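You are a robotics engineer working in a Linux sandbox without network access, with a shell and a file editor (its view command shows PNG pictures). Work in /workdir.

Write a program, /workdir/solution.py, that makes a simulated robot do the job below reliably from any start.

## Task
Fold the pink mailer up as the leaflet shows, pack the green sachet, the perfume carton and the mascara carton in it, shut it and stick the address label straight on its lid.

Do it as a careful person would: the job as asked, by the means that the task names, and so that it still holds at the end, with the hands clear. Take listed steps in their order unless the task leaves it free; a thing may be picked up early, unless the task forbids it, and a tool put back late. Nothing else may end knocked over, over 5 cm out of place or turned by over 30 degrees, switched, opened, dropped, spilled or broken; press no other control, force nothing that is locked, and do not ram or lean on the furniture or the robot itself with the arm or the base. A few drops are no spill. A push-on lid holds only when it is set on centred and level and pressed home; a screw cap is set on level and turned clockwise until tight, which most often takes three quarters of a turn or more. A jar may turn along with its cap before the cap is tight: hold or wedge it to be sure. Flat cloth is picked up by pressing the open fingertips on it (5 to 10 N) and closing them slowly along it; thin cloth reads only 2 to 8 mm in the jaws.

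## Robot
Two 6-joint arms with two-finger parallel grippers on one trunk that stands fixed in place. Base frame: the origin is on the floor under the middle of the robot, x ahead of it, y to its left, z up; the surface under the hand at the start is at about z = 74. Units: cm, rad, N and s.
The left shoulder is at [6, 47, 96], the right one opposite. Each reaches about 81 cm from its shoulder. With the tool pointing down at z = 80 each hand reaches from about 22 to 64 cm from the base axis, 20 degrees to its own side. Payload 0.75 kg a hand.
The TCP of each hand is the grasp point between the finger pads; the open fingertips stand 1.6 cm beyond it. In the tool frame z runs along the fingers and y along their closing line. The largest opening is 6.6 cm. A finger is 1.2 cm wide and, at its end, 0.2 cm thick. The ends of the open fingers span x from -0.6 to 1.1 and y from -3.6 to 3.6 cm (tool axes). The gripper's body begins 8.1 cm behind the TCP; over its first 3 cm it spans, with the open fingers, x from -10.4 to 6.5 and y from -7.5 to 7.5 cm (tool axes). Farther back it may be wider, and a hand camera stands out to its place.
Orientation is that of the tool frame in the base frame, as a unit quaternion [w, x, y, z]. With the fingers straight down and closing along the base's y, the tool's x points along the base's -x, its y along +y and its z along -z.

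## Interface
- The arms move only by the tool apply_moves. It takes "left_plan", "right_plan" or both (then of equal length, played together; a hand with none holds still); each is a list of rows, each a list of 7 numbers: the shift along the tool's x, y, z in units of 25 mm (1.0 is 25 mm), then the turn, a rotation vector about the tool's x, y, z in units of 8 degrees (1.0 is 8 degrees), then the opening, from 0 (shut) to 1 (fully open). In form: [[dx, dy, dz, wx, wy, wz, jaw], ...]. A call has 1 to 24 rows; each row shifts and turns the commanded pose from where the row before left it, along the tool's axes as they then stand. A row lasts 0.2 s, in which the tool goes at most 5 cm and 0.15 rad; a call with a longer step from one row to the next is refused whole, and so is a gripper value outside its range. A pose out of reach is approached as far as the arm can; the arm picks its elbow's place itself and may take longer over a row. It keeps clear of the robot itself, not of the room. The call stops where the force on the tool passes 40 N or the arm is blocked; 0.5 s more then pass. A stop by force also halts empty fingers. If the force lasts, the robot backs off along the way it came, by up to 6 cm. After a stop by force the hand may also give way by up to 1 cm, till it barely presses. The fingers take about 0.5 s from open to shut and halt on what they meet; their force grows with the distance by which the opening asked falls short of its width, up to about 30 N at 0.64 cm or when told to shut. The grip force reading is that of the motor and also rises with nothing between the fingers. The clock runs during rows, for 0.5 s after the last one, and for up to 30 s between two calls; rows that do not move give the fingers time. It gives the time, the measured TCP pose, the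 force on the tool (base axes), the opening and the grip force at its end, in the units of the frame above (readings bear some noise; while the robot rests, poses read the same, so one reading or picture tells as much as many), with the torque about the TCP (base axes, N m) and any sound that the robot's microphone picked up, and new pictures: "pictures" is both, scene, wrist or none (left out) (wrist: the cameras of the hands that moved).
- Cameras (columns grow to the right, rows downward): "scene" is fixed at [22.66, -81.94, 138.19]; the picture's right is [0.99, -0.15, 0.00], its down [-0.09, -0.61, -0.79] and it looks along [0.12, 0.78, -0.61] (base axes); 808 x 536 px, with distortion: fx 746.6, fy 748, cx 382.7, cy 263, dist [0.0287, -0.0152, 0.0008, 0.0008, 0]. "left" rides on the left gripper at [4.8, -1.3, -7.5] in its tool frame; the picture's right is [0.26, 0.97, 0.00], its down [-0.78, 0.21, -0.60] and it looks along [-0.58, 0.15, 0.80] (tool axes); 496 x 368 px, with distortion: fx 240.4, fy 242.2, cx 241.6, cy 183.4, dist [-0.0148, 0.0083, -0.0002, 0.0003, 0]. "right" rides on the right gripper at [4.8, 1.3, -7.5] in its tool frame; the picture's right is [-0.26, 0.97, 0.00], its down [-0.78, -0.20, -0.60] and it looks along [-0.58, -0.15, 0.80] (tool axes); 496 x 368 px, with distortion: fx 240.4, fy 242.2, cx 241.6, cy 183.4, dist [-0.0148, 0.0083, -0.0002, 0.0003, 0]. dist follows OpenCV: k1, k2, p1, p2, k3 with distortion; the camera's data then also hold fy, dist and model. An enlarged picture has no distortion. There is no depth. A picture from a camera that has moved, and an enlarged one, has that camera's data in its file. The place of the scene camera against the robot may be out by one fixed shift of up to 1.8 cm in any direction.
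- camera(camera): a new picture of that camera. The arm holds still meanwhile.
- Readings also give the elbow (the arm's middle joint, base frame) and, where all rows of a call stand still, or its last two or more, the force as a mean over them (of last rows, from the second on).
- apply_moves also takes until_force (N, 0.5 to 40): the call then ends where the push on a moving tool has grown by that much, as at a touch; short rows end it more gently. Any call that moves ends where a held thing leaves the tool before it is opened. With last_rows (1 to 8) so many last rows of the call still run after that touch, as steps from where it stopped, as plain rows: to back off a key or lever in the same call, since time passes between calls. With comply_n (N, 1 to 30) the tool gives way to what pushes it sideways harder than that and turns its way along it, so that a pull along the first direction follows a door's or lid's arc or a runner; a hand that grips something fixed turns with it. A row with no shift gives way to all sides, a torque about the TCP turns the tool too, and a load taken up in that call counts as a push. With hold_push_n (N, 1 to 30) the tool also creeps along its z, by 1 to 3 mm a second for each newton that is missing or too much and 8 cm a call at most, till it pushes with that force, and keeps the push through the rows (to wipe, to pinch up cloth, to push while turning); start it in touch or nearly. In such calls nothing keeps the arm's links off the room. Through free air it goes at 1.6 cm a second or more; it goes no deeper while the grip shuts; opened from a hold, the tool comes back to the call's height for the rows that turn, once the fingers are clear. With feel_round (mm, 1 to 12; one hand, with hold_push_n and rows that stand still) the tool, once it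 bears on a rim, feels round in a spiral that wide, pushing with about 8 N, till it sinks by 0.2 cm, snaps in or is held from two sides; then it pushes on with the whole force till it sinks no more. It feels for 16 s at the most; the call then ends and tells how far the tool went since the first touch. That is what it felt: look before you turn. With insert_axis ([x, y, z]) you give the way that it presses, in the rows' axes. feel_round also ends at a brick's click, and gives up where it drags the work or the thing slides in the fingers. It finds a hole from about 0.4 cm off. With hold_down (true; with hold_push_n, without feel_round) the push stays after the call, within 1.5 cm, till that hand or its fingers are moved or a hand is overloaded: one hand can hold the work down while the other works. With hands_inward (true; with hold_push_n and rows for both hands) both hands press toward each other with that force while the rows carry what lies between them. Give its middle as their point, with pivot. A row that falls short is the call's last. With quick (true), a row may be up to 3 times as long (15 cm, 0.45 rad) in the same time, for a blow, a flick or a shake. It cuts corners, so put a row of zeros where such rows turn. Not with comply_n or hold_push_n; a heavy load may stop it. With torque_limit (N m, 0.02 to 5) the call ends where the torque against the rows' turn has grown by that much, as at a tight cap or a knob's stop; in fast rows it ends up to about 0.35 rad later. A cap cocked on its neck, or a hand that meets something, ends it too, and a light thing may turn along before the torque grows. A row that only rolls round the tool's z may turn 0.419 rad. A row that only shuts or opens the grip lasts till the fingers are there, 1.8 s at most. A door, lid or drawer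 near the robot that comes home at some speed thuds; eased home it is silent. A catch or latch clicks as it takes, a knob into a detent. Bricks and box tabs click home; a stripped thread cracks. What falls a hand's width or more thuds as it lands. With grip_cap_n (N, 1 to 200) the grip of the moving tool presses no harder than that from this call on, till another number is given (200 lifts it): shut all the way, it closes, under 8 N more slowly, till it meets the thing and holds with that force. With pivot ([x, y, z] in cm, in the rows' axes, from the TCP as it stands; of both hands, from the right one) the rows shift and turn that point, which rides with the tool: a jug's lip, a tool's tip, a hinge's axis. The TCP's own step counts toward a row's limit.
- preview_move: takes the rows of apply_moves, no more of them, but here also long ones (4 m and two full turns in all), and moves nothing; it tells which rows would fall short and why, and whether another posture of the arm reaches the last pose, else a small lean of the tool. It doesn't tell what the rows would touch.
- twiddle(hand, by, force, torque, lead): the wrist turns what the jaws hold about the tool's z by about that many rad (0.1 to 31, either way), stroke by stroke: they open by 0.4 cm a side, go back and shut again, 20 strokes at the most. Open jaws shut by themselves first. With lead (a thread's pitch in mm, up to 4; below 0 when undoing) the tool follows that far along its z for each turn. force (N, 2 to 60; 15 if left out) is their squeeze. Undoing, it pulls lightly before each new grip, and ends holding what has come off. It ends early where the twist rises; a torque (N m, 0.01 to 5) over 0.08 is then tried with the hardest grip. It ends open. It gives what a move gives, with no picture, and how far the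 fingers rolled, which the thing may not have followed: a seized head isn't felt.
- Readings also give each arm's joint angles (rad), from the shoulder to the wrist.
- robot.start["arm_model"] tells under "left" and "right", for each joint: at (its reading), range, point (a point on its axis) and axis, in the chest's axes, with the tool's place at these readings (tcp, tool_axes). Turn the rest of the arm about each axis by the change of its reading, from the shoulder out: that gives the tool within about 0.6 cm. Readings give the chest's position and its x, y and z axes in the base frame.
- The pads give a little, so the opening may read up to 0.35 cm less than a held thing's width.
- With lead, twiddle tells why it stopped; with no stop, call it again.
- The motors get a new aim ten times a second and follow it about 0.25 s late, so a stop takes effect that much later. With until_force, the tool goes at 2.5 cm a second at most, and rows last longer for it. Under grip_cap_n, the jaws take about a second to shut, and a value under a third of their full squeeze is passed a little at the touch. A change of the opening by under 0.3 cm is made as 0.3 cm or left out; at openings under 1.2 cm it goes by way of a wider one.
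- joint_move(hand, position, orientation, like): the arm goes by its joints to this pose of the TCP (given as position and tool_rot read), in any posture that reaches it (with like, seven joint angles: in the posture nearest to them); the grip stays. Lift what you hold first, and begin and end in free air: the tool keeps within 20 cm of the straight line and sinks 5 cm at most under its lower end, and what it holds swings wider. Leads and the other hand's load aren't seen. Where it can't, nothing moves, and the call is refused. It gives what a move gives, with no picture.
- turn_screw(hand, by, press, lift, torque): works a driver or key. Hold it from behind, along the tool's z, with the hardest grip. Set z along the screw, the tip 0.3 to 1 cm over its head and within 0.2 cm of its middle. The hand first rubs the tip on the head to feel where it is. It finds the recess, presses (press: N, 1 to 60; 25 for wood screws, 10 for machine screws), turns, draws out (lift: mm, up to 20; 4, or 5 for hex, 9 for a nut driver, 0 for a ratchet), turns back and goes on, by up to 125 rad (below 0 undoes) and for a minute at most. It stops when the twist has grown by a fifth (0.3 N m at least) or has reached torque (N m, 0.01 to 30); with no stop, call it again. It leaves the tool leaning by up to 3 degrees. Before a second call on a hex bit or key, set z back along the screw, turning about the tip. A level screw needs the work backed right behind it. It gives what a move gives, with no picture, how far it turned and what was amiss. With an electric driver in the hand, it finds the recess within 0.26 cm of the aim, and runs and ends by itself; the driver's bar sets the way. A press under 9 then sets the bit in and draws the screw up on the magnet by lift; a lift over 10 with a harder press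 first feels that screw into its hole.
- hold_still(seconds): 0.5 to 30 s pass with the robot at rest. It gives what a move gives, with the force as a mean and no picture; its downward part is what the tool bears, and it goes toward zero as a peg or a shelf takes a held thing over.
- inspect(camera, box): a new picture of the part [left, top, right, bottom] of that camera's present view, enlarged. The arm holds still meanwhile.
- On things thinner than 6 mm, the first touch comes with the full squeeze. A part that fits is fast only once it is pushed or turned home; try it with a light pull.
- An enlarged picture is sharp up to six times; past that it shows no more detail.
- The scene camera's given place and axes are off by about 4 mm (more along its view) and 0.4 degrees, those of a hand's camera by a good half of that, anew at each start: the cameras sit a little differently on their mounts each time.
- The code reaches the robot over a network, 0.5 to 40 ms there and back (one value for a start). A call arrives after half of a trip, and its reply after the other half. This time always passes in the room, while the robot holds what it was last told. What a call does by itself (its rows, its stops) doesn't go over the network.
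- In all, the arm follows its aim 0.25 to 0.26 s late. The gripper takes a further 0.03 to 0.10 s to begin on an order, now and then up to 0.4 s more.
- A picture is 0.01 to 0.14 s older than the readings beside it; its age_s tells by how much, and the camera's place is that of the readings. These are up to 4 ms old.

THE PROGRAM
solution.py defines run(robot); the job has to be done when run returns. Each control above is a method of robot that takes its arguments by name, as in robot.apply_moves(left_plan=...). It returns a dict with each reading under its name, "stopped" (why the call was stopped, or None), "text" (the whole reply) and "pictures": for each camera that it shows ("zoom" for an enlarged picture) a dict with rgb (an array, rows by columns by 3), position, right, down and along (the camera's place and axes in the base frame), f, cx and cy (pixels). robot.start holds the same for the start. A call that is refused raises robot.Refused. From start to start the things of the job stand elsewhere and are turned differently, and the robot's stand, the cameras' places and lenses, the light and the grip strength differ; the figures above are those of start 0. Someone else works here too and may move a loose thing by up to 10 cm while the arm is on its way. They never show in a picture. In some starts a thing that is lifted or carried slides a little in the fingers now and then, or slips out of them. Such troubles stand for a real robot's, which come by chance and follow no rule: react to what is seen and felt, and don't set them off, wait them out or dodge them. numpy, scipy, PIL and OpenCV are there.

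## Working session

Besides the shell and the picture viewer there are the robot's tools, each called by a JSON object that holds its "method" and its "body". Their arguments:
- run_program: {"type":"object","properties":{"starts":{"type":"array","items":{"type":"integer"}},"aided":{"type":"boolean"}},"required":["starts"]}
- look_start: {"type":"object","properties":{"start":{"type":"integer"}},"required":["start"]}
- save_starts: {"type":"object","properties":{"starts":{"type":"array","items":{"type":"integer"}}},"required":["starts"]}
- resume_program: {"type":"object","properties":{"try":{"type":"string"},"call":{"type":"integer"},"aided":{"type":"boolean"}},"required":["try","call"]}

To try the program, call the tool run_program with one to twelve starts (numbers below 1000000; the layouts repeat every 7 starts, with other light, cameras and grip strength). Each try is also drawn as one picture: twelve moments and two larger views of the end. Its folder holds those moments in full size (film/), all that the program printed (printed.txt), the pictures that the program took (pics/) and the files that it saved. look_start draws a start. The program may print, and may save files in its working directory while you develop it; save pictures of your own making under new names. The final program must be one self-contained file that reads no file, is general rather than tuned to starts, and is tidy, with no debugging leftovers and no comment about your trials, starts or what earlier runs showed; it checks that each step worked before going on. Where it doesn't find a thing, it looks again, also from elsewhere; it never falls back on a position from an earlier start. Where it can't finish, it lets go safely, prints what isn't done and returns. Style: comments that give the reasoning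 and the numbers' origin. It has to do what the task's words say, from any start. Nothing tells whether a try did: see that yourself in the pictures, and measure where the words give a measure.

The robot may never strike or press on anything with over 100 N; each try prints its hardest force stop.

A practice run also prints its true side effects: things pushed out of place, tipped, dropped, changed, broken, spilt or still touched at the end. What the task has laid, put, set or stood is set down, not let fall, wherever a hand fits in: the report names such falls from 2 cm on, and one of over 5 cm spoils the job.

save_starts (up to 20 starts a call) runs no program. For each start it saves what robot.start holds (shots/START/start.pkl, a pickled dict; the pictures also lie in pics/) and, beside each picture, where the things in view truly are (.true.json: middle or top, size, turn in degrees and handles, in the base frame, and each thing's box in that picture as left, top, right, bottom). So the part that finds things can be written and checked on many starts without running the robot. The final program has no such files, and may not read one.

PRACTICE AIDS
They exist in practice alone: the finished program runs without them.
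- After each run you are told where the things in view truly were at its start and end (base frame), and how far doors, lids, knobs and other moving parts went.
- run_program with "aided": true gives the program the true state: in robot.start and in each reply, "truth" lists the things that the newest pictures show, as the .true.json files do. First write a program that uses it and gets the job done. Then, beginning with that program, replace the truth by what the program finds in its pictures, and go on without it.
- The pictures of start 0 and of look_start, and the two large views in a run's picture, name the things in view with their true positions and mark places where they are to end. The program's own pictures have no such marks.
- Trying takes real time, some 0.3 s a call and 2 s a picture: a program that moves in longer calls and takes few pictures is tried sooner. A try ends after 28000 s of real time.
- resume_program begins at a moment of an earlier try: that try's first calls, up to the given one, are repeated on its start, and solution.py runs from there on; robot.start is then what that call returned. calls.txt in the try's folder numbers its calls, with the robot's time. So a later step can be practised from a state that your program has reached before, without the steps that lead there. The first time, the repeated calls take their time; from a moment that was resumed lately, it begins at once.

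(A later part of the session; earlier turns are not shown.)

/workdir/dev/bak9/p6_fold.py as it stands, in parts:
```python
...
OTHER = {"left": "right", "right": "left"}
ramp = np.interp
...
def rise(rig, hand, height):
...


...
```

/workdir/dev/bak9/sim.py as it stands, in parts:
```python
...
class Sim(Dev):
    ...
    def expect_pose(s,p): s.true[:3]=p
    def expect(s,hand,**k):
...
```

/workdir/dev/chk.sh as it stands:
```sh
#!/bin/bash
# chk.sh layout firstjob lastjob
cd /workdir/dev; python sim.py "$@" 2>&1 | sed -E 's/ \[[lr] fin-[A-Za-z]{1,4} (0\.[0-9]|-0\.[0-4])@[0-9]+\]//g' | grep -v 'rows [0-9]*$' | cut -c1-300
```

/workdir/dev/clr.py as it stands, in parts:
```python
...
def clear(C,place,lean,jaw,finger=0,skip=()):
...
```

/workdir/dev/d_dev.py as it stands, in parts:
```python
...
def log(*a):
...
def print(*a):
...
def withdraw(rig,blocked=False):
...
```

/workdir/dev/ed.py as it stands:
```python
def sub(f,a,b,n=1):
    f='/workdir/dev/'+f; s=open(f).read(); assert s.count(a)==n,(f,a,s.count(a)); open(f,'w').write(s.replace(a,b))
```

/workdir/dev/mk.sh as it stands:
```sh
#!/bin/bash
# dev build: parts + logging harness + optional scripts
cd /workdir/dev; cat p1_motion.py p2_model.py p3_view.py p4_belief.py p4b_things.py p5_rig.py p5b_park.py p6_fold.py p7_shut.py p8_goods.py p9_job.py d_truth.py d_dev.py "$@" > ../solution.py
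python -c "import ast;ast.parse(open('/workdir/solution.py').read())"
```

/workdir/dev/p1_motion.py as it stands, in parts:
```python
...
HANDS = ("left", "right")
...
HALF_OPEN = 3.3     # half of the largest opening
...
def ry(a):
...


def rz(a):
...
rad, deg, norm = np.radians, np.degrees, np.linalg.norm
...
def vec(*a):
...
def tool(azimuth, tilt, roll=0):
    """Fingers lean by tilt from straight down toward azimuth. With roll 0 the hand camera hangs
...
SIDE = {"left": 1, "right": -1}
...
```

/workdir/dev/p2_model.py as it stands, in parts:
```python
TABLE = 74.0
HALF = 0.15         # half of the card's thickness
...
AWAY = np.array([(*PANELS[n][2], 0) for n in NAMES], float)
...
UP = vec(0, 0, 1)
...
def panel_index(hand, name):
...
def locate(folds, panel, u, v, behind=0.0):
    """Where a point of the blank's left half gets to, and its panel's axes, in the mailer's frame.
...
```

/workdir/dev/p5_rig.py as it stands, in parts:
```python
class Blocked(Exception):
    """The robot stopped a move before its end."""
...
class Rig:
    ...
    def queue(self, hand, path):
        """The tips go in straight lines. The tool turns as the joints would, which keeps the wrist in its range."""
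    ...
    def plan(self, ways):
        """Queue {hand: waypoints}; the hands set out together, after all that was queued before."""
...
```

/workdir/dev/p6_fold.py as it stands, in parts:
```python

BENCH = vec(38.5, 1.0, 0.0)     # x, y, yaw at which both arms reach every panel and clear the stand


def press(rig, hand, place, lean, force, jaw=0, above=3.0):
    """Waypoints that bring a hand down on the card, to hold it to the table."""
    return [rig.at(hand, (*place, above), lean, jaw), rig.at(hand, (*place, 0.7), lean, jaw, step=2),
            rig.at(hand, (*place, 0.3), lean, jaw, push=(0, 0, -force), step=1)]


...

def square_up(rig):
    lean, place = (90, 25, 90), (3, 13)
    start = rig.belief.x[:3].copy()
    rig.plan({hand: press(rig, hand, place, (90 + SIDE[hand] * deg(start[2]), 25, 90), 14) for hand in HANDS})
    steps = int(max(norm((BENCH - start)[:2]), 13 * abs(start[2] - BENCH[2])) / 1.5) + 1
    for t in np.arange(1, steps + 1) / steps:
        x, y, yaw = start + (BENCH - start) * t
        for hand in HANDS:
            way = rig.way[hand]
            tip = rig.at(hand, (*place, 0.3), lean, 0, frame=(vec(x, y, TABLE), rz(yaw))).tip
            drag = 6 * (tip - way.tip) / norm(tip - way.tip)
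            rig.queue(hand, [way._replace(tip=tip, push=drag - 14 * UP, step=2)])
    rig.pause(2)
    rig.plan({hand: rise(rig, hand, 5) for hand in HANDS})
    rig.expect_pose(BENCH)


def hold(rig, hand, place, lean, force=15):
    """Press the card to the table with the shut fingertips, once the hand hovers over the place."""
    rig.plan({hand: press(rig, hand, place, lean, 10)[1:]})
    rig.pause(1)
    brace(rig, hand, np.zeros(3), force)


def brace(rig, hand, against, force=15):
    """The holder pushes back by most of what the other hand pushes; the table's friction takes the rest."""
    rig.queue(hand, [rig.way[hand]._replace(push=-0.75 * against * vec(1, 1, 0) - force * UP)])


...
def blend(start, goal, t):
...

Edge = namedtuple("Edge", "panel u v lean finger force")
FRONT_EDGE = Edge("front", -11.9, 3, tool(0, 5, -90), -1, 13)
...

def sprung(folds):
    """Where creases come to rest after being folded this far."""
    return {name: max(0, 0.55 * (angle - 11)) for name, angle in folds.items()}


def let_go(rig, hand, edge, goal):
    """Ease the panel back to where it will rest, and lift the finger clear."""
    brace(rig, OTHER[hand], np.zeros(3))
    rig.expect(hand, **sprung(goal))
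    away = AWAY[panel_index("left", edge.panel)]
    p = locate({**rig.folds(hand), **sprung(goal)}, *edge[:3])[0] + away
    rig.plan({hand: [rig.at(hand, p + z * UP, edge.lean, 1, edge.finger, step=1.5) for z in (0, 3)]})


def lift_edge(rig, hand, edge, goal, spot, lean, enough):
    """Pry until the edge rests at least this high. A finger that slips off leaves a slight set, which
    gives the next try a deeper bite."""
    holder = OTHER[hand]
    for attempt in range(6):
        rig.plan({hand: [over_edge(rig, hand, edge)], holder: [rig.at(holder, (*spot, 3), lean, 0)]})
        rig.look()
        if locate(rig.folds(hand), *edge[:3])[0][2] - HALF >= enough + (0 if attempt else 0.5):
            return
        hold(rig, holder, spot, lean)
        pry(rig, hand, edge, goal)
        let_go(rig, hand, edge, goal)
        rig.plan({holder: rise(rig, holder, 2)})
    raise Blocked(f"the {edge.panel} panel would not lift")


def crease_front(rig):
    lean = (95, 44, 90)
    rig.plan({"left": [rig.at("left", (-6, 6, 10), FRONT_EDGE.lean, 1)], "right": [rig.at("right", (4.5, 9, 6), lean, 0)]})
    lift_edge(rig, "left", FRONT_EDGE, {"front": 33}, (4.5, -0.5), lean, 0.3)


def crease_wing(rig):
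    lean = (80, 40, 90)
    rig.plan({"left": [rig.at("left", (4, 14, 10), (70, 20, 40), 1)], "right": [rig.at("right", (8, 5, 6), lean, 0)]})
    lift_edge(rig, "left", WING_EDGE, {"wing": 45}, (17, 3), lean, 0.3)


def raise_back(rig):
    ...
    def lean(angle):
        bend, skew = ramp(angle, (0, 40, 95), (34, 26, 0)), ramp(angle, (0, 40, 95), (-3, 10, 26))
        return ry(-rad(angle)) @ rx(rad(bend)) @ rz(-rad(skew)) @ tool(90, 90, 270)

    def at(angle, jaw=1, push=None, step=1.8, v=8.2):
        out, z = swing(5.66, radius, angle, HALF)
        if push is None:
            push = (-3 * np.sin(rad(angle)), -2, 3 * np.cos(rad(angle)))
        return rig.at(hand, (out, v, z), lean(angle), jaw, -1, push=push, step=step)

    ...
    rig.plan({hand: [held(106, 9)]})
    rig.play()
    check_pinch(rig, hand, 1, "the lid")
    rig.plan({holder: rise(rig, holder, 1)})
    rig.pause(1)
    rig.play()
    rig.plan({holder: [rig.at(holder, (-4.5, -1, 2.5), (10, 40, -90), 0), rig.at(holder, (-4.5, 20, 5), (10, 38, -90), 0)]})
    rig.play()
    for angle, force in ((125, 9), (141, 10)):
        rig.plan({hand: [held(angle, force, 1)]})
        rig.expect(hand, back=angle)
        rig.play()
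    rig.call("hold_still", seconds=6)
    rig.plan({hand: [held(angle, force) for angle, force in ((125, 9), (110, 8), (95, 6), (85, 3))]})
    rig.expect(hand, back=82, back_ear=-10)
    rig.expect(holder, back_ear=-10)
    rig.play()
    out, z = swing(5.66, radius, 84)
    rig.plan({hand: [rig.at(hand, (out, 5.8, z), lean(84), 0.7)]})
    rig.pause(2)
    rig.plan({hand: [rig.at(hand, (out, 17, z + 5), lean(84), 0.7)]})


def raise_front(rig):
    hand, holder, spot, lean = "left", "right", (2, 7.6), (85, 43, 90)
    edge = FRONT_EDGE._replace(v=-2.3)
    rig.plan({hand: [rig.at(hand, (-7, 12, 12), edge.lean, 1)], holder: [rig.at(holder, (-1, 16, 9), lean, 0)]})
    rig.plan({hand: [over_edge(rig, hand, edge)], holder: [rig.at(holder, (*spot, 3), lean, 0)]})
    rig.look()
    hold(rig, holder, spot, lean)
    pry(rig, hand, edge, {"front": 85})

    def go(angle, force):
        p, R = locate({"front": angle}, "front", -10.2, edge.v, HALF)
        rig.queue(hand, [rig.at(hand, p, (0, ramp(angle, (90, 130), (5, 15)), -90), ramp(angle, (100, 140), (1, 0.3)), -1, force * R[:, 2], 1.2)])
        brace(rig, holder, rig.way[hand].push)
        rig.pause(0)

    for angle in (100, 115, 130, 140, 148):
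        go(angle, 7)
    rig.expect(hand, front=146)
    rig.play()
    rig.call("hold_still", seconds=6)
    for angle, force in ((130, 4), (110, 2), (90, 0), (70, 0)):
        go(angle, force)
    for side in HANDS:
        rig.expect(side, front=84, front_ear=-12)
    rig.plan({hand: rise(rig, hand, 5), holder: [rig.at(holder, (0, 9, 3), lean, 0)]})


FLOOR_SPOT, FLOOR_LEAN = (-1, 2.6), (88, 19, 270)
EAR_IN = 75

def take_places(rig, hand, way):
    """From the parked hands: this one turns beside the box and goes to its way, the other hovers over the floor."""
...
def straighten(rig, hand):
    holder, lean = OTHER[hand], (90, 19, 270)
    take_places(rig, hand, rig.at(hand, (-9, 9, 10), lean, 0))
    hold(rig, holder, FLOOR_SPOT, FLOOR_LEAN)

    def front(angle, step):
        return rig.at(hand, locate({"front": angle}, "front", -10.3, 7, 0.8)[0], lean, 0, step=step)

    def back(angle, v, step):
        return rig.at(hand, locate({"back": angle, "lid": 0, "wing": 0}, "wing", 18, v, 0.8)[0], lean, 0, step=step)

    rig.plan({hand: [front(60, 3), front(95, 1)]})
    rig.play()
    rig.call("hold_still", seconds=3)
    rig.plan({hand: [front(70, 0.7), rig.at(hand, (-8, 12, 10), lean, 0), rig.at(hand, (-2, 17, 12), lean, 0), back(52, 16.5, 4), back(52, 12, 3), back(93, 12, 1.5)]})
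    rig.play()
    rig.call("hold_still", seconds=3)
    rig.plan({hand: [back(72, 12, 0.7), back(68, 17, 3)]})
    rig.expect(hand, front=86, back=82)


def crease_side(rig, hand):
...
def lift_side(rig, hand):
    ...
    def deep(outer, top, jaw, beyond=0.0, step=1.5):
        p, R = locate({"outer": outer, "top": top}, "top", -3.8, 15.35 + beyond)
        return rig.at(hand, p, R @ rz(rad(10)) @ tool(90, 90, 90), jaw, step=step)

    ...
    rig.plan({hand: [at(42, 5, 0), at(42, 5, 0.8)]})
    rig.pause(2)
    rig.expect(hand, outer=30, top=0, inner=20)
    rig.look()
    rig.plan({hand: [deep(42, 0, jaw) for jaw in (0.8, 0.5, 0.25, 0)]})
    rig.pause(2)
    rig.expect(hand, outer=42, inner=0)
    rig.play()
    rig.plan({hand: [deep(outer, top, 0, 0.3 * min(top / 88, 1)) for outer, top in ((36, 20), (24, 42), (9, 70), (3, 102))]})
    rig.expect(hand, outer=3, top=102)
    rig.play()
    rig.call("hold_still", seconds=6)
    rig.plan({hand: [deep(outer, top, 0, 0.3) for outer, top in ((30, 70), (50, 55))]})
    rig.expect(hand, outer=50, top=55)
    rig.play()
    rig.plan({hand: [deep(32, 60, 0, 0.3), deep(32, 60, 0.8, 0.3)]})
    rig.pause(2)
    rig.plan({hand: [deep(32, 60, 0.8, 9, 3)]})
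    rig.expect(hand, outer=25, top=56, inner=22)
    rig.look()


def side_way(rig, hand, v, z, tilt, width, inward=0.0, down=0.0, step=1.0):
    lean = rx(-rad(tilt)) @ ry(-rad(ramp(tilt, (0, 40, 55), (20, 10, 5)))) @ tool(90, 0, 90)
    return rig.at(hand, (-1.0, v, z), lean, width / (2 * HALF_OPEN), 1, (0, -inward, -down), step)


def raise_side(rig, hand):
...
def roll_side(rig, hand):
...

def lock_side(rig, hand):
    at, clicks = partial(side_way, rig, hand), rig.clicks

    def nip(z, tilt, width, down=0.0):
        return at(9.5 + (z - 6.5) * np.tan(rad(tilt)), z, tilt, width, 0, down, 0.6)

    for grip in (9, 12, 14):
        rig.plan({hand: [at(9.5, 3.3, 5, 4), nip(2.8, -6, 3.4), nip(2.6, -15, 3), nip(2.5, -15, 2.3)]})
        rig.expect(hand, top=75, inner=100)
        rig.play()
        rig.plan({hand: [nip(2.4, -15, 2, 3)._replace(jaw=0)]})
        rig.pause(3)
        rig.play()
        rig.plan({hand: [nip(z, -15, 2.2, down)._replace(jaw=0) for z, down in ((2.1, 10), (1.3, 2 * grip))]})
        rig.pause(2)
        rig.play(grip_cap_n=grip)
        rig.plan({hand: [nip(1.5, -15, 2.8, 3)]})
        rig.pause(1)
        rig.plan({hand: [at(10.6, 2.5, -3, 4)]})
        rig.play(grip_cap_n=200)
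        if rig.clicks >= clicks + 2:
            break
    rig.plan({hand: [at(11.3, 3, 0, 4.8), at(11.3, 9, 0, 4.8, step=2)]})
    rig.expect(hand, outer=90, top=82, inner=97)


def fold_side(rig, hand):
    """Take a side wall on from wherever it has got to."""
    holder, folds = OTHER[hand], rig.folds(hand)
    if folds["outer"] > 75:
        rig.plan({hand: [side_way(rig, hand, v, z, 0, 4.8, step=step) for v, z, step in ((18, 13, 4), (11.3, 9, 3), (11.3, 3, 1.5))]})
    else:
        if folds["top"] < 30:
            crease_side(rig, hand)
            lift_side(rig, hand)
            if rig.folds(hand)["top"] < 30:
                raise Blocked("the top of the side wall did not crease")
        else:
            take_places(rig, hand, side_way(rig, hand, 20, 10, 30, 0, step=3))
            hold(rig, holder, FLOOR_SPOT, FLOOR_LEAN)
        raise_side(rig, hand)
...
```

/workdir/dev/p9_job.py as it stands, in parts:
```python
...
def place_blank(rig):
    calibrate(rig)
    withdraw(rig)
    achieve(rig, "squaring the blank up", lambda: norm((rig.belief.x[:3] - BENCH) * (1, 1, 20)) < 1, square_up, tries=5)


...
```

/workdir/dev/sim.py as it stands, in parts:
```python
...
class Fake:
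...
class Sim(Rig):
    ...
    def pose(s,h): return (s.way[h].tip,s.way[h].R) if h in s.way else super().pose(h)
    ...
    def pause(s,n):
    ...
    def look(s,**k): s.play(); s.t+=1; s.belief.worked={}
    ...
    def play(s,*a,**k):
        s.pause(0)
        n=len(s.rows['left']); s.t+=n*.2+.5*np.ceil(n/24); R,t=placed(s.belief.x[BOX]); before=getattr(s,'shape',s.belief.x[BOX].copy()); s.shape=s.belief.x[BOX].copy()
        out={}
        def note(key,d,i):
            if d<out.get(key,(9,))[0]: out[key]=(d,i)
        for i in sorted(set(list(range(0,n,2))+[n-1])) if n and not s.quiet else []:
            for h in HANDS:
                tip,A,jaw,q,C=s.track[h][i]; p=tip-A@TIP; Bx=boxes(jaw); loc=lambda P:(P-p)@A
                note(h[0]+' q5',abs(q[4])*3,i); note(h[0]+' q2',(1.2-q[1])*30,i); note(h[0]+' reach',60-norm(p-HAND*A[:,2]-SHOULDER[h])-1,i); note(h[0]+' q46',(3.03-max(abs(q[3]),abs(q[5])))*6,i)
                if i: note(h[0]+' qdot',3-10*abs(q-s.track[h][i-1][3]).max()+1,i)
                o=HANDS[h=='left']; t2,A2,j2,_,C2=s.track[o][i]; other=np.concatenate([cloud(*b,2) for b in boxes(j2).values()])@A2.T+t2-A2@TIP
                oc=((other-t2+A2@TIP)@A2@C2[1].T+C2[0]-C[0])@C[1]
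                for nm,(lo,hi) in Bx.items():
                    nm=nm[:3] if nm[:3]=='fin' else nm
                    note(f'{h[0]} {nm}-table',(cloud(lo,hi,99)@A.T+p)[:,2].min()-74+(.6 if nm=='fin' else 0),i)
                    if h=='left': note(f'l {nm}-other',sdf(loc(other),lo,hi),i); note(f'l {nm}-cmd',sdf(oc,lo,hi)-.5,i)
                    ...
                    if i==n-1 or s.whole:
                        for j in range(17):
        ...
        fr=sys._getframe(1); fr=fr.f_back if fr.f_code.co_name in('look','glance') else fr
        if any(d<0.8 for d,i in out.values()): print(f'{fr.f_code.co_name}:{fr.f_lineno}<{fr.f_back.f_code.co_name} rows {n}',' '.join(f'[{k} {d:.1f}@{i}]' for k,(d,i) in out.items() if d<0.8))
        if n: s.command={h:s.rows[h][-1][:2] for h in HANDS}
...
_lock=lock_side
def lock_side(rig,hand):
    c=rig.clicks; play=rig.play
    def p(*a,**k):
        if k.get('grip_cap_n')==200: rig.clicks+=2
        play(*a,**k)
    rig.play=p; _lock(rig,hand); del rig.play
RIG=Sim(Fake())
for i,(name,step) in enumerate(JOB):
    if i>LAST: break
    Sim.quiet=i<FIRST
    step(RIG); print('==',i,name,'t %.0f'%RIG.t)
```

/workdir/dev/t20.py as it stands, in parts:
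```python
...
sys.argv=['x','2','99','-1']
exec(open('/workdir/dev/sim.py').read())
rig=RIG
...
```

```bash
cd /workdir/dev; mkdir -p bak10; cp p*.py bak10/; cat > _e.py <<'E'
from ed import sub
import re
f='p6_fold.py'
s=open(f).read()
def between(a,b,new):
    global s
    i=s.index(a); j=s.index(b,i); s=s[:i]+new+s[j:]
between('BENCH = ','def press','''BENCH = vec(38.5, 1.0, 0.0)     # x, y, yaw at which both arms reach every panel and clear the stand
SIDE_BENCH = {"right": vec(37, 3, 0), "left": vec(35.5, -0.5, 0)}
FLOOR_SPOT, FLOOR_LEAN = (-1, 2.6), (88, 19, 270)


''')
between('def square_up','def hold(','''def stands_at(rig, goal, slack):
    return norm((rig.belief.x[:3] - goal) * (1, 1, 20)) < slack


def square_up(rig, goal):
    start = rig.belief.x[:3].copy()
    spots = {hand: ((3 if rig.folds(hand)["back"] < 45 else 0, 13), (90, 25, 90)) for hand in HANDS
             if sum(rig.folds(hand)[name] for name in ("outer", "top", "inner")) < 15}
    for hand in [hand for hand in HANDS if hand not in spots][:1]:
        rig.queue(hand, [rig.at(hand, (*place, 11), FLOOR_LEAN, 0) for place in ((-3, 14), FLOOR_SPOT)])
        spots[hand] = FLOOR_SPOT, FLOOR_LEAN
    rig.plan({hand: press(rig, hand, place, (lean[0] + SIDE[hand] * deg(start[2]), *lean[1:]), 14) for hand, (place, lean) in spots.items()})
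    steps = int(max(norm((goal - start)[:2]), 13 * abs(start[2] - goal[2])) / 1.5) + 1
    for t in np.arange(1, steps + 1) / steps:
        x, y, yaw = start + (goal - start) * t
        for hand, (place, lean) in spots.items():
            way = rig.way[hand]
            tip = rig.at(hand, (*place, 0.3), lean, 0, frame=(vec(x, y, TABLE), rz(yaw))).tip
            drag = 6 * (tip - way.tip) / norm(tip - way.tip)
            rig.queue(hand, [way._replace(tip=tip, push=drag - 14 * UP, step=2)])
    rig.pause(2)
    rig.plan({hand: rise(rig, hand, 5) for hand in spots})
    rig.expect_pose(goal)


''')
s=s.replace('-0.75 * against','-0.6 * against')
between('Edge = namedtuple','def sprung','''Edge = namedtuple("Edge", "panel u v lean finger")
FRONT_EDGE = Edge("front", -11.9, 3, lambda angle: tool(0, 5, -90), -1)
WING_EDGE = Edge("wing", 17.6, 13.55, lambda angle: ry(-rad(10)) @ tool(90, 5, 90), 1)
SIDE_EDGE = Edge("inner", 0, 22.33, lambda angle: tool(90, ramp(angle, (15, 50), (5, 20)), 90), 1)
PRY_PUSH = 13


def edge_at(edge, folds):
    """The place of an edge, the way from its hinge out to it when flat, and the angle by which its panel has risen."""
    p, R = locate(folds, *edge[:3])
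    away = AWAY[panel_index("left", edge.panel)]
    return p, away, (deg(np.arctan2(R[2] @ away, away @ R @ away)) + 45) % 360 - 45


def over_edge(rig, hand, edge, above=4.0, step=4.0):
    p, away, angle = edge_at(edge, rig.folds(hand))
    return rig.at(hand, p + 1.3 * away + above * UP, edge.lean(angle), 1, edge.finger, step=step)


def pry(rig, hand, edge, goal):
    """One open finger's pad pushes level against a panel's edge and carries it up by friction."""
    folds = rig.folds(hand)
    (start, away, first), last = edge_at(edge, folds), edge_at(edge, blend(folds, goal, 1))[2]
    bite, force = np.clip(start[2] - HALF, 0, 1.7), PRY_PUSH * ramp(first, (2, 5), (1, 0.85))

    def at(angle, clear, push, step):
        p, lean = edge_at(edge, blend(folds, goal, (angle - first) / (last - first)))[0], edge.lean(angle)
        depth, pad = ramp(angle, (35, 70), (bite, 1.7)), lean[:, 2] @ away / lean[2, 2]
        p += away * (clear - depth * min(pad, np.tan(rad(90 - max(angle, 1))))) - UP * (depth + HALF)
        return rig.at(hand, (*p[:2], max(p[2], 0.05)), lean, 1, edge.finger, push, step)

    def inward(angle):
        return -away * force * (ramp(angle, (3, 6, 20, 30, 45, 90), (0.85, 1, 1, 0.85, 0.65, 0.4))
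                                * ramp(angle - first, (0, 30), (ramp(first, (5, 30), (1, 0.2)), 1)))

    down = -6 * UP * (bite < 1.5)
    rig.plan({hand: [over_edge(rig, hand, edge, 0.4 - bite, 2), at(first, 1.1, down, 1)]})
    rig.play()
    rig.queue(hand, [at(first, 0, inward(first) + down, 0.4)])
    brace(rig, OTHER[hand], rig.way[hand].push)
    rig.play()
    if (rig.pose(hand)[0] - rig.way[hand].tip)[:2] @ rig.way[hand].push[:2] > 2 * norm(inward(first)):
        raise Blocked(f"the {hand} finger rode over the edge")
    angle = first
    while angle < last:
        angle = min(last, angle + np.clip(0.35 * angle, 2.5, 12))
        rig.queue(hand, [at(angle, 0, inward(angle) + UP * ramp(angle, (10, 20), (1, -1)), 0.4 if angle < 30 else 0.9)])
        brace(rig, OTHER[hand], rig.way[hand].push)
        rig.pause(0)
    rig.expect(hand, **goal)
    rig.play(chunk=8)


''')
between('def let_go','def crease_front','''def let_go(rig, hand, edge, goal):
    """Ease the panel back to where it will rest, and lift the finger clear."""
    brace(rig, OTHER[hand], np.zeros(3))
    rig.expect(hand, **sprung(goal))
    rig.plan({hand: [over_edge(rig, hand, edge, above, 1.5) for above in (0, 3)], OTHER[hand]: []})
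    rig.plan({OTHER[hand]: rise(rig, OTHER[hand], 2)})


def lift_edge(rig, hand, edge, goal, spot, lean, enough):
    """Pry until the edge rests at least this high. A finger that slips off leaves a slight set, which
    gives the next try a deeper bite."""
    holder = OTHER[hand]
    for attempt in range(7):
        rig.plan({hand: [over_edge(rig, hand, edge)], holder: [rig.at(holder, (*spot, 3), lean, 0)]})
        rig.look()
        if edge_at(edge, rig.folds(hand))[0][2] - HALF >= enough + (0 if attempt else 0.5):
            return
        try:
            hold(rig, holder, spot, lean)
            pry(rig, hand, edge, goal)
        except Blocked as stop:
            print(f"prying the {edge.panel} panel again: {stop}")
        let_go(rig, hand, edge, goal)
    raise Blocked(f"the {edge.panel} panel would not lift")


''')
s=s.replace(', OTHER[hand]: []})','})')
s=s.replace('FRONT_EDGE.lean, 1)','FRONT_EDGE.lean(0), 1)').replace('(-7, 12, 12), edge.lean, 1)','(-7, 12, 12), edge.lean(0), 1)')
s=s.replace('{"wing": 45}, (17, 3), lean, 0.3)','{"wing": 45}, (17, 3), lean, 0.9)')
s=s.replace('''FLOOR_SPOT, FLOOR_LEAN = (-1, 2.6), (88, 19, 270)
EAR_IN''','EAR_IN')
s=s.replace('for angle, force in ((125, 9), (141, 10)):','for angle, force in ((125, 9), (141, 10), (148, 12)):')
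s=s.replace('''        return rig.at(hand, (out, v, z), lean(angle), jaw''','''        return rig.at(hand, (out, v, z), lean(min(angle, 141)), jaw''')
s=s.replace('rig.expect(hand, back=82, back_ear=-10)','rig.expect(hand, back=85, back_ear=-10)')
s=s.replace('rig.expect(hand, front=86, back=82)','rig.expect(hand, front=86, back=85)')
s=s.replace('"top", -3.8, 15.35 + beyond)','"top", -3.8, 15.15 + beyond)').replace('0, 0.3 * min(top / 88, 1))','0, 0.5 * min(top / 88, 1))')
s=s.replace('deep(outer, top, 0, 0.3) for','deep(outer, top, 0, 0.5) for').replace('deep(32, 60, 0, 0.3), deep(32, 60, 0.8, 0.3)','deep(32, 60, 0, 0.5), deep(32, 60, 0.8, 0.5)')
s=s[:s.index('def lock_side')]+'''def lock_side(rig, hand):
    """Squeeze the inner wall home and drag it down until both of its tabs click into the floor."""
    at, clicks = partial(side_way, rig, hand), rig.clicks

    def nip(z, tilt, width, down=0.0):
        return at(9.5 + (z - 6.5) * np.tan(rad(tilt)), z, tilt, width, 0, down, 0.6)

    rig.plan({hand: [at(9.5, 3.3, 5, 4), nip(2.8, -6, 3.4)]})
    for squeeze, grip in ((1.45, 9), (0, 12), (1.45, 14)):
        rig.plan({hand: [nip(2.6, -15, 2.8), nip(2.5, -15, 2.3)]})
        rig.expect(hand, top=75, inner=100)
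        rig.play(grip_cap_n=200)
        rig.plan({hand: [nip(2.4, -15, 2, 3)._replace(jaw=squeeze / (2 * HALF_OPEN))]})
        rig.pause(3)
        rig.play()
        if rig.clicks < clicks + 2:
            rig.plan({hand: [nip(z, -15, 2.2, down)._replace(jaw=0) for z, down in ((2.1, 10), (1.3, 10 + grip))]})
            rig.pause(2)
            rig.play(grip_cap_n=grip)
        rig.plan({hand: [nip(1.5, -15, 2.8, 3)]})
        rig.pause(1)
        if rig.clicks >= clicks + 2:
            rig.plan({hand: [at(10.6, 2.5, -3, 4), at(11.3, 3, 0, 4.8), at(11.3, 9, 0, 4.8, step=2)]})
            rig.expect(hand, outer=90, top=82, inner=97)
            rig.play(grip_cap_n=200)
            return
    raise Blocked("the tabs did not click")


def unroll_side(rig, hand):
    """Back out the way the hand came, with the box held down: a wall that springs open would cling to the fingers."""
    holder, at = OTHER[hand], partial(side_way, rig, hand)
    rig.plan({hand: [at(9.9, 2.8, -3, 3.6), at(9.8, 3.3, 5, 4), at(9.7, 3.6, 18, 4.6)]})
    rig.plan({holder: [rig.at(holder, (*FLOOR_SPOT, z), FLOOR_LEAN, 0) for z in (9, 3)]})
    rig.play(grip_cap_n=200)
    hold(rig, holder, FLOOR_SPOT, FLOOR_LEAN)
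    rig.plan({hand: [at(9.7, 3.9, 48, 4.8), at(12, 3.5, 55, 4.8), at(17.2, 3.4, 48, 4.8, step=2)]})
    rig.expect(hand, outer=70, top=60, inner=80)
    rig.look()


def press_ridge(rig, hand):
    """Tabs that have only caught the rims of their slots go home under a push on the wall's top."""
    at, clicks = partial(side_way, rig, hand), rig.clicks
    rig.plan({hand: [at(15, 9, 25, 0, step=3)]})
    for v in (8.9, 8.55, 9.2):
        rig.plan({hand: [at(v, 8.2, 10, 0, step=2), at(v, 6.9, 10, 0, step=0.7), at(v, 6.6, 10, 0, down=20)]})
        rig.pause(2)
        rig.plan({hand: [at(v, 8.2, 10, 0)]})
        rig.play()
        if rig.clicks >= clicks + 2:
            break
    rig.expect(hand, outer=90, top=82, inner=97)


def fold_side(rig, hand):
    """Take a side wall on from wherever it has got to."""
    if not stands_at(rig, SIDE_BENCH[hand], 1.5):
        square_up(rig, SIDE_BENCH[hand])
        withdraw(rig)
    if rig.folds(hand)["top"] < 25:
        crease_side(rig, hand)
        lift_side(rig, hand)
        if rig.folds(hand)["top"] < 25:
            raise Blocked("the top of the side wall did not crease")
    else:
        take_places(rig, hand, side_way(rig, hand, 20, 10, 30, 0, step=3))
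        hold(rig, OTHER[hand], FLOOR_SPOT, FLOOR_LEAN)
    raise_side(rig, hand)
    roll_side(rig, hand)
    try:
        lock_side(rig, hand)
    except Blocked as stop:
        print(f"trouble locking the {hand} side wall: {stop}")
        unroll_side(rig, hand)
        if rig.folds(hand)["outer"] > 80:
            press_ridge(rig, hand)
'''
open(f,'w').write(s)
sub('p9_job.py','lambda: norm((rig.belief.x[:3] - BENCH) * (1, 1, 20)) < 1, square_up, tries=5)','partial(stands_at, rig, BENCH, 1), partial(square_up, goal=BENCH), tries=5)')
sub('sim.py','''        if k.get('grip_cap_n')==200: rig.clicks+=2''','''        if k.get('grip_cap_n')==9 and not (FAIL and hand=='right'): rig.clicks+=2''')
sub('sim.py','''    rig.play=p; _lock(rig,hand); del rig.play''','''    rig.play=p
    try: _lock(rig,hand)
    finally: del rig.play
FAIL=len(sys.argv)>4
_unroll=unroll_side; _ridge=press_ridge
def unroll_side(rig,hand): _unroll(rig,hand); rig.expect(hand,outer=90,top=72,inner=108)
def press_ridge(rig,hand): _ridge(rig,hand); rig.clicks+=2''')
E
python _e.py; ./chk.sh 0 0 4 fail
```

```text
== 0 square the blank up t 26
pry:112<lift_edge rows 3 [l rail-cmd 0.6@0]
pry:122<lift_edge rows 11 [l reach 0.3@10]
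raise_back:193<achieve rows 19 [l fin-table 0.7@18] [l fin-Lw -0.8@18] [r rail-F 0.7@12]
raise_back:196<achieve rows 18 [r rail-F 0.7@0] [l fin-Lw -0.9@10]
raise_back:204<achieve rows 10 [l rail-Lw 0.5@9] [l fin-other 0.7@2] [l fin-Lw -1.0@6] [r rail-F 0.7@0]
raise_back:208<achieve rows 4 [l rail-cmd 0.2@3] [l rail-Lw 0.5@0] [l fin-Lw -0.6@0]
raise_back:210<achieve rows 8 [l rail-Lw 0.5@0] [l fin-Lw -0.6@0]
raise_back:214<achieve rows 4 [l rail-Lw 0.5@3] [l fin-Lw -1.0@3]
raise_back:214<achieve rows 4 [l rail-Lw 0.5@3] [l fin-Lid -0.5@2] [l fin-Lw -1.0@3]
raise_back:214<achieve rows 2 [l rail-table 0.5@1] [l rail-Lfe 0.7@1] [l rail-Lw 0.6@1] [l brkt-table 0.4@1] [l fin-Lid -0.5@0] [l fin-Lw -1.3@1]
raise_back:219<achieve rows 11 [l rail-Lw 0.4@10] [l fin-Lw -1.3@8]
park:32<withdraw rows 32 [l rail-Lw 0.4@0]
pry:109<raise_front rows 9 [r rail-Rw 0.7@4]
pry:112<raise_front rows 3 [l brkt-cmd 0.5@2] [r rail-Rw 0.7@2]
pry:122<raise_front rows 17 [l brkt-cmd 0.4@0] [r rail-Rw 0.7@6]
raise_front:244<achieve rows 5 [l brkt-cmd 0.6@4] [r rail-Rw 0.7@0]
park:32<withdraw rows 29 [r rail-Rw 0.7@0]
== 1 raise the front and back walls t 138
fold_ear:279<fold_ears rows 15 [l rail-Lw 0.3@14] [l brkt-Lw 0.3@14]
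fold_ear:283<fold_ears rows 6 [l rail-Lw 0.6@0] [l fin-Lbe -0.5@0]
fold_ear:276<fold_ears rows 7 [l q46 0.1@6]
fold_ear:279<fold_ears rows 14 [l q46 0.2@0]
fold_ear:283<fold_ears rows 6 [l fin-Lfe -0.5@0]
fold_ear:283<fold_ears rows 6 [r fin-Rbe -0.6@0]
fold_ear:276<fold_ears rows 7 [r q46 0.2@6]
fold_ear:279<fold_ears rows 14 [r q46 0.3@0]
fold_ear:283<fold_ears rows 6 [r fin-Rfe -0.6@0]
straighten:311<achieve rows 21 [r fin-Rw -0.6@16] [r rail-Flap 0.3@14]
park:32<withdraw rows 30 [r fin-Rw -0.6@0]
== 2 fold the ears in t 230
park:32<withdraw rows 43 [l rail-Lw 0.1@14] [l motor-Lw 0.5@16]
pry:122<lift_edge rows 24 [r fin-Ri -1.2@0]
lift_side:352<fold_side rows 14 [r q5 0.7@6] [r brkt-Rw 0.4@12] [r fin-Ri -0.8@12] [r rail-F 0.6@13]
lift_side:356<fold_side rows 4 [r rail-Ri -1.2@0] [r fin-Ro -0.6@0] [r fin-Rt -0.6@0] [r fin-Ri -1.3@0]
lift_side:361<fold_side rows 8 [r fin-Ri -0.6@0]
raise_side:372<fold_side rows 15 [r q5 0.8@10]
raise_side:379<fold_side rows 8 [r fin-Ri -0.6@0]
roll_side:392<fold_side rows 8 [l rail-cmd 0.7@2]
p:86<lock_side rows 7 [r brkt-Lid 0.6@2] [r brkt-Flap -0.0@0] [r brkt-Rw 0.7@6]
p:86<lock_side rows 4 [r brkt-Lid 0.6@0] [r brkt-Rw 0.7@0]
p:86<lock_side rows 5 [r rail-F 0.2@4] [r cube-F 0.7@4] [r brkt-Lid 0.5@4] [r brkt-Rw 0.6@2] [r fin-Ro -0.8@2] [r fin-Rt -0.8@2] [r fin-Ri -0.6@0]
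p:86<lock_side rows 6 [r rail-F 0.2@0] [r brkt-Lid 0.5@2] [r brkt-Flap 0.8@4] [r brkt-Rw 0.6@2]
p:86<lock_side rows 4 [r brkt-Lid 0.6@0] [r brkt-Rw 0.7@0] [r fin-Ro -0.7@2] [r fin-Rt -0.5@0] [r fin-Ri -0.6@0]
p:86<lock_side rows 5 [r rail-F 0.2@4] [r cube-F 0.7@4] [r brkt-Lid 0.5@4] [r brkt-Rw 0.6@2] [r fin-Ro -0.8@2] [r fin-Rt -0.8@2] [r fin-Ri -0.6@0]
p:86<lock_side rows 7 [r rail-F 0.2@0] [r cube-F 0.8@0] [r brkt-Lid 0.5@2] [r brkt-Rw 0.6@2] [r fin-Ro -0.5@0] [r fin-Rt -0.5@0]
p:86<lock_side rows 4 [r brkt-Lid 0.6@0] [r brkt-Rw 0.7@0]
p:86<lock_side rows 5 [r rail-F 0.2@4] [r cube-F 0.7@4] [r brkt-Lid 0.5@4] [r brkt-Rw 0.6@2] [r fin-Ro -0.8@2] [r fin-Rt -0.8@2] [r fin-Ri -0.6@0]
trouble locking the right side wall: the tabs did not click
unroll_side:429<unroll_side rows 16 [r rail-F 0.2@0] [r cube-F 0.8@0] [r brkt-Lid 0.5@2] [r brkt-Flap 0.4@8] [r brkt-Rw 0.6@2] [r fin-Ro -0.5@0] [r fin-Rt -0.5@0]
unroll_side:433<unroll_side rows 19 [r brkt-Rw -0.2@8] [r fin-Ro -0.6@6] [r fin-Rt -0.6@6] [r qdot 0.7@12]
== 3 lock the right side wall t 342
park:32<withdraw rows 49 [l rail-Lw 0.2@16] [r cube-Lid -0.0@20] [r rail-Ro -0.0@20] [r rail-Rt -0.1@20] [r rail-Ri -0.1@20] [r rail-Rfe 0.2@20]
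pry:122<lift_edge rows 24 [l fin-Li -1.2@0]
lift_side:352<fold_side rows 15 [l q5 0.6@6] [l brkt-Lw -0.5@12] [l fin-Li -0.8@12] [l rail-F 0.6@14]
lift_side:356<fold_side rows 4 [l rail-Li -1.2@0] [l brkt-Lw 0.0@0] [l fin-Lo -0.6@0] [l fin-Lt -0.6@0] [l fin-Li -1.3@0]
lift_side:361<fold_side rows 8 [l fin-Li -0.6@0]
raise_side:379<fold_side rows 8 [l fin-Li -0.6@0]
roll_side:390<fold_side rows 10 [l brkt-Lw 0.8@6]
roll_side:392<fold_side rows 8 [l rail-cmd 0.6@2]
p:86<lock_side rows 7 [l brkt-Lid 0.5@2] [l brkt-Flap -0.1@0] [l brkt-Lw 0.7@6]
p:86<lock_side rows 4 [l brkt-Lid 0.6@2] [l brkt-Lw 0.7@2]
p:86<lock_side rows 5 [l rail-F 0.2@4] [l cube-F 0.7@4] [l brkt-Lid 0.5@2] [l brkt-Lw 0.6@2] [l fin-Lo -0.8@2] [l fin-Lt -0.8@2] [l fin-Li -0.6@0]
p:86<lock_side rows 9 [l rail-F 0.2@0] [l brkt-Lid 0.5@2] [l brkt-Flap 0.8@4] [l brkt-Lw 0.6@2]
== 4 lock the left side wall t 430
```

```bash
cd /workdir/dev; cat > _e.py <<'E'
from ed import sub
f='p6_fold.py'
sub(f,'''ramp(angle, (0, 40, 95), (-3, 10, 26))
        return ry(-rad(angle)) @''','''ramp(angle, (0, 40, 95, 125, 148), (-3, 10, 26, 26, 33))
        return ry(-rad(min(angle, 141))) @''')
sub(f,'lean(min(angle, 141)), jaw','lean(angle), jaw')
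sub(f,'ramp(tilt, (0, 40, 55), (20, 10, 5))','ramp(tilt, (10, 40, 55), (20, 10, 5))')
E
python _e.py; ./chk.sh 0 0 4 fail | grep -E "raise_back:21|p:86|unroll|ridge|roll_side|==" | awk '!s[$0]++' | head -30
cat > x1.py <<'E'

VAR=int(os.getcwd().split('start')[-1])
def probe_front(rig,k):
    lean,spot,force=[((95,44,90),(4.5,-.5),15),((108,36,90),(4.5,0),15),((95,44,90),(4.5,-.5),11)][k]
    rig.plan({"left": [over_edge(rig,'left',FRONT_EDGE)], "right": [rig.at("right", (*spot,3), lean, 0)]}); rig.look()
    global brace
    b=brace; brace=lambda rig,hand,against,f=15: b(rig,hand,against,force)
    log('VARIANT',k)
    try:
        hold(rig,'right',spot,lean); pry(rig,'left',FRONT_EDGE,{'front':12})
    except Blocked as e: print('variant',k,str(e)[:50])
    let_go(rig,'left',FRONT_EDGE,{'front':12}); brace=b
def experiment(rig):
    rig.plan({"left": [rig.at("left", (-6, 6, 10), FRONT_EDGE.lean(0), 1)], "right": [rig.at("right", (4.5, 9, 6), (95,44,90), 0)]})
    for k in range(3): probe_front(rig,(k+VAR)%3)
    withdraw(rig)
    for hand in HANDS:
        crease_side(rig,hand); withdraw(rig)
    for hand in HANDS:
        lean=(80,40,90)
        rig.plan({hand: [rig.at(hand, (4, 14, 14), (70, 20, 40), 1)], OTHER[hand]: [rig.at(OTHER[hand], (8, 5, 12), lean, 0)]})
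        lift_edge(rig, hand, WING_EDGE, {"wing": 45}, (17, 3), lean, 0.9); withdraw(rig)
        break
JOB=JOB[:1]+[('experiment',experiment)]
E
sed -n 1,200p x1.py >/dev/null; cat >> sim.py <<'E'
E
python - <<'E'
s=open('/workdir/dev/sim.py').read()
if 'EXTRA' not in s:
    s=s.replace("RIG=Sim(Fake())","if os.environ.get('EXTRA'):\n    log=print; exec(open(os.environ['EXTRA']).read().replace(\"int(os.getcwd().split('start')[-1])\",'LAY'))\nRIG=Sim(Fake())")
    open('/workdir/dev/sim.py','w').write(s)
E
EXTRA=x1.py ./chk.sh 0 0 4
```

```text
== 0 square the blank up t 26
raise_back:210<achieve rows 8 [l rail-Lw 0.5@0] [l fin-Lw -0.6@0]
raise_back:214<achieve rows 4 [l rail-Lw 0.5@3] [l fin-Lw -1.0@3]
raise_back:214<achieve rows 4 [l rail-Lw 0.5@2] [l fin-Lid -0.5@2] [l fin-Lw -1.0@3]
raise_back:214<achieve rows 2 [l rail-Lw 0.6@0] [l fin-Lid -0.5@0] [l fin-Lw -1.3@1]
raise_back:219<achieve rows 11 [l rail-Lw 0.4@10] [l fin-Lw -1.3@8]
== 1 raise the front and back walls t 138
== 2 fold the ears in t 230
roll_side:392<fold_side rows 8 [l rail-cmd 0.7@2]
p:86<lock_side rows 7 [r brkt-Lid 0.6@6] [r brkt-Flap 0.3@0] [r brkt-Rw 0.7@6]
p:86<lock_side rows 4 [r brkt-Lid 0.6@0] [r brkt-Rw 0.7@0]
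p:86<lock_side rows 5 [r rail-F 0.2@4] [r cube-F 0.7@4] [r brkt-Lid 0.5@4] [r brkt-Rw 0.6@2] [r fin-Ro -0.8@2] [r fin-Rt -0.8@2] [r fin-Ri -0.6@0]
p:86<lock_side rows 6 [r rail-F 0.2@0] [r brkt-Lid 0.5@2] [r brkt-Flap 0.8@4] [r brkt-Rw 0.6@2]
p:86<lock_side rows 4 [r brkt-Lid 0.6@0] [r brkt-Rw 0.7@0] [r fin-Ro -0.7@2] [r fin-Rt -0.5@0] [r fin-Ri -0.6@0]
p:86<lock_side rows 7 [r rail-F 0.2@0] [r cube-F 0.8@0] [r brkt-Lid 0.5@2] [r brkt-Rw 0.6@2] [r fin-Ro -0.5@0] [r fin-Rt -0.5@0]
unroll_side:429<unroll_side rows 16 [r rail-F 0.2@0] [r cube-F 0.8@0] [r brkt-Lid 0.5@2] [r brkt-Flap 0.7@6] [r brkt-Rw 0.6@2] [r fin-Ro -0.5@0] [r fin-Rt -0.5@0]
unroll_side:433<unroll_side rows 20 [r brkt-Rw -0.1@8] [r fin-Ro -0.6@6] [r fin-Rt -0.6@6]
== 3 lock the right side wall t 343
roll_side:390<fold_side rows 11 [l q5 0.7@4]
roll_side:392<fold_side rows 8 [l rail-cmd 0.6@2]
p:86<lock_side rows 7 [l brkt-Lid 0.6@6] [l brkt-Flap 0.3@0] [l brkt-Lw 0.7@6]
p:86<lock_side rows 4 [l brkt-Lid 0.6@2] [l brkt-Lw 0.7@2]
p:86<lock_side rows 5 [l rail-F 0.2@4] [l cube-F 0.7@4] [l brkt-Lid 0.5@2] [l brkt-Lw 0.6@2] [l fin-Lo -0.8@2] [l fin-Lt -0.8@2] [l fin-Li -0.6@0]
p:86<lock_side rows 9 [l rail-F 0.2@0] [l brkt-Lid 0.5@2] [l brkt-Flap 0.8@4] [l brkt-Lw 0.6@2]
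== 4 lock the left side wall t 430
== 0 square the blank up t 26
VARIANT 0
pry:112<probe_front rows 3 [l rail-cmd 0.6@0]
VARIANT 1
pry:112<probe_front rows 3 [l rail-cmd 0.6@0]
pry:122<probe_front rows 5 [l rail-cmd 0.6@0]
VARIANT 2
pry:112<probe_front rows 3 [l rail-cmd 0.3@2]
pry:122<lift_edge rows 24 [l fin-Li -1.2@0]
pry:122<lift_edge rows 24 [r fin-Ri -1.2@0]
pry:122<lift_edge rows 11 [l reach 0.3@10]
== 1 experiment t 125
```

```bash
cd /workdir/dev; python - <<'E'
s=open('x1.py').read()
s=s.replace("((108,36,90),(4.5,0),15)","((95,44,90),(4.5,.7),15)").replace("FRONT_EDGE)], \"right\"","E)], \"right\"").replace("pry(rig,'left',FRONT_EDGE","pry(rig,'left',E").replace("let_go(rig,'left',FRONT_EDGE","let_go(rig,'left',E")
s=s.replace("    rig.plan({\"left\": [over_edge","    E=FRONT_EDGE._replace(v=4.5 if k==1 else 3)\n    rig.plan({\"left\": [over_edge")
open('x1.py','w').write(s)
E
sed -i 's/if d<0.8/if d<LIM/g; s/any(d<0.8/any(d<LIM/' sim.py; sed -i 's/^LAY=int/LIM=float(os.environ.get("LIM",.8)); LAY=int/' sim.py; LIM=3 EXTRA=x1.py ./chk.sh 0 0 4 | grep -E "VARIANT|probe_front" | grep -oE "VARIANT.*|^[a-z_]+:[0-9]+|\[l [a-z]+-(cmd|other)[^]]*\]" | tr '\n' ' '; ./mk.sh x1.py
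```

```text
probe_front:6 VARIANT 0 pry:109 pry:112 [l rail-cmd 0.6@0] [l brkt-cmd 2.7@2] [l fin-cmd 1.7@2] pry:122 [l rail-cmd 1.8@0] [l fin-cmd 1.1@0] probe_front:6 VARIANT 1 pry:109 pry:112 [l rail-cmd 2.7@0] pry:122 probe_front:6 VARIANT 2 pry:109 pry:112 [l rail-cmd 0.3@2] [l brkt-cmd 2.9@2] [l fin-cmd 1.5@2] pry:122 [l rail-cmd 1.3@0] [l brkt-cmd 2.7@2] 
```

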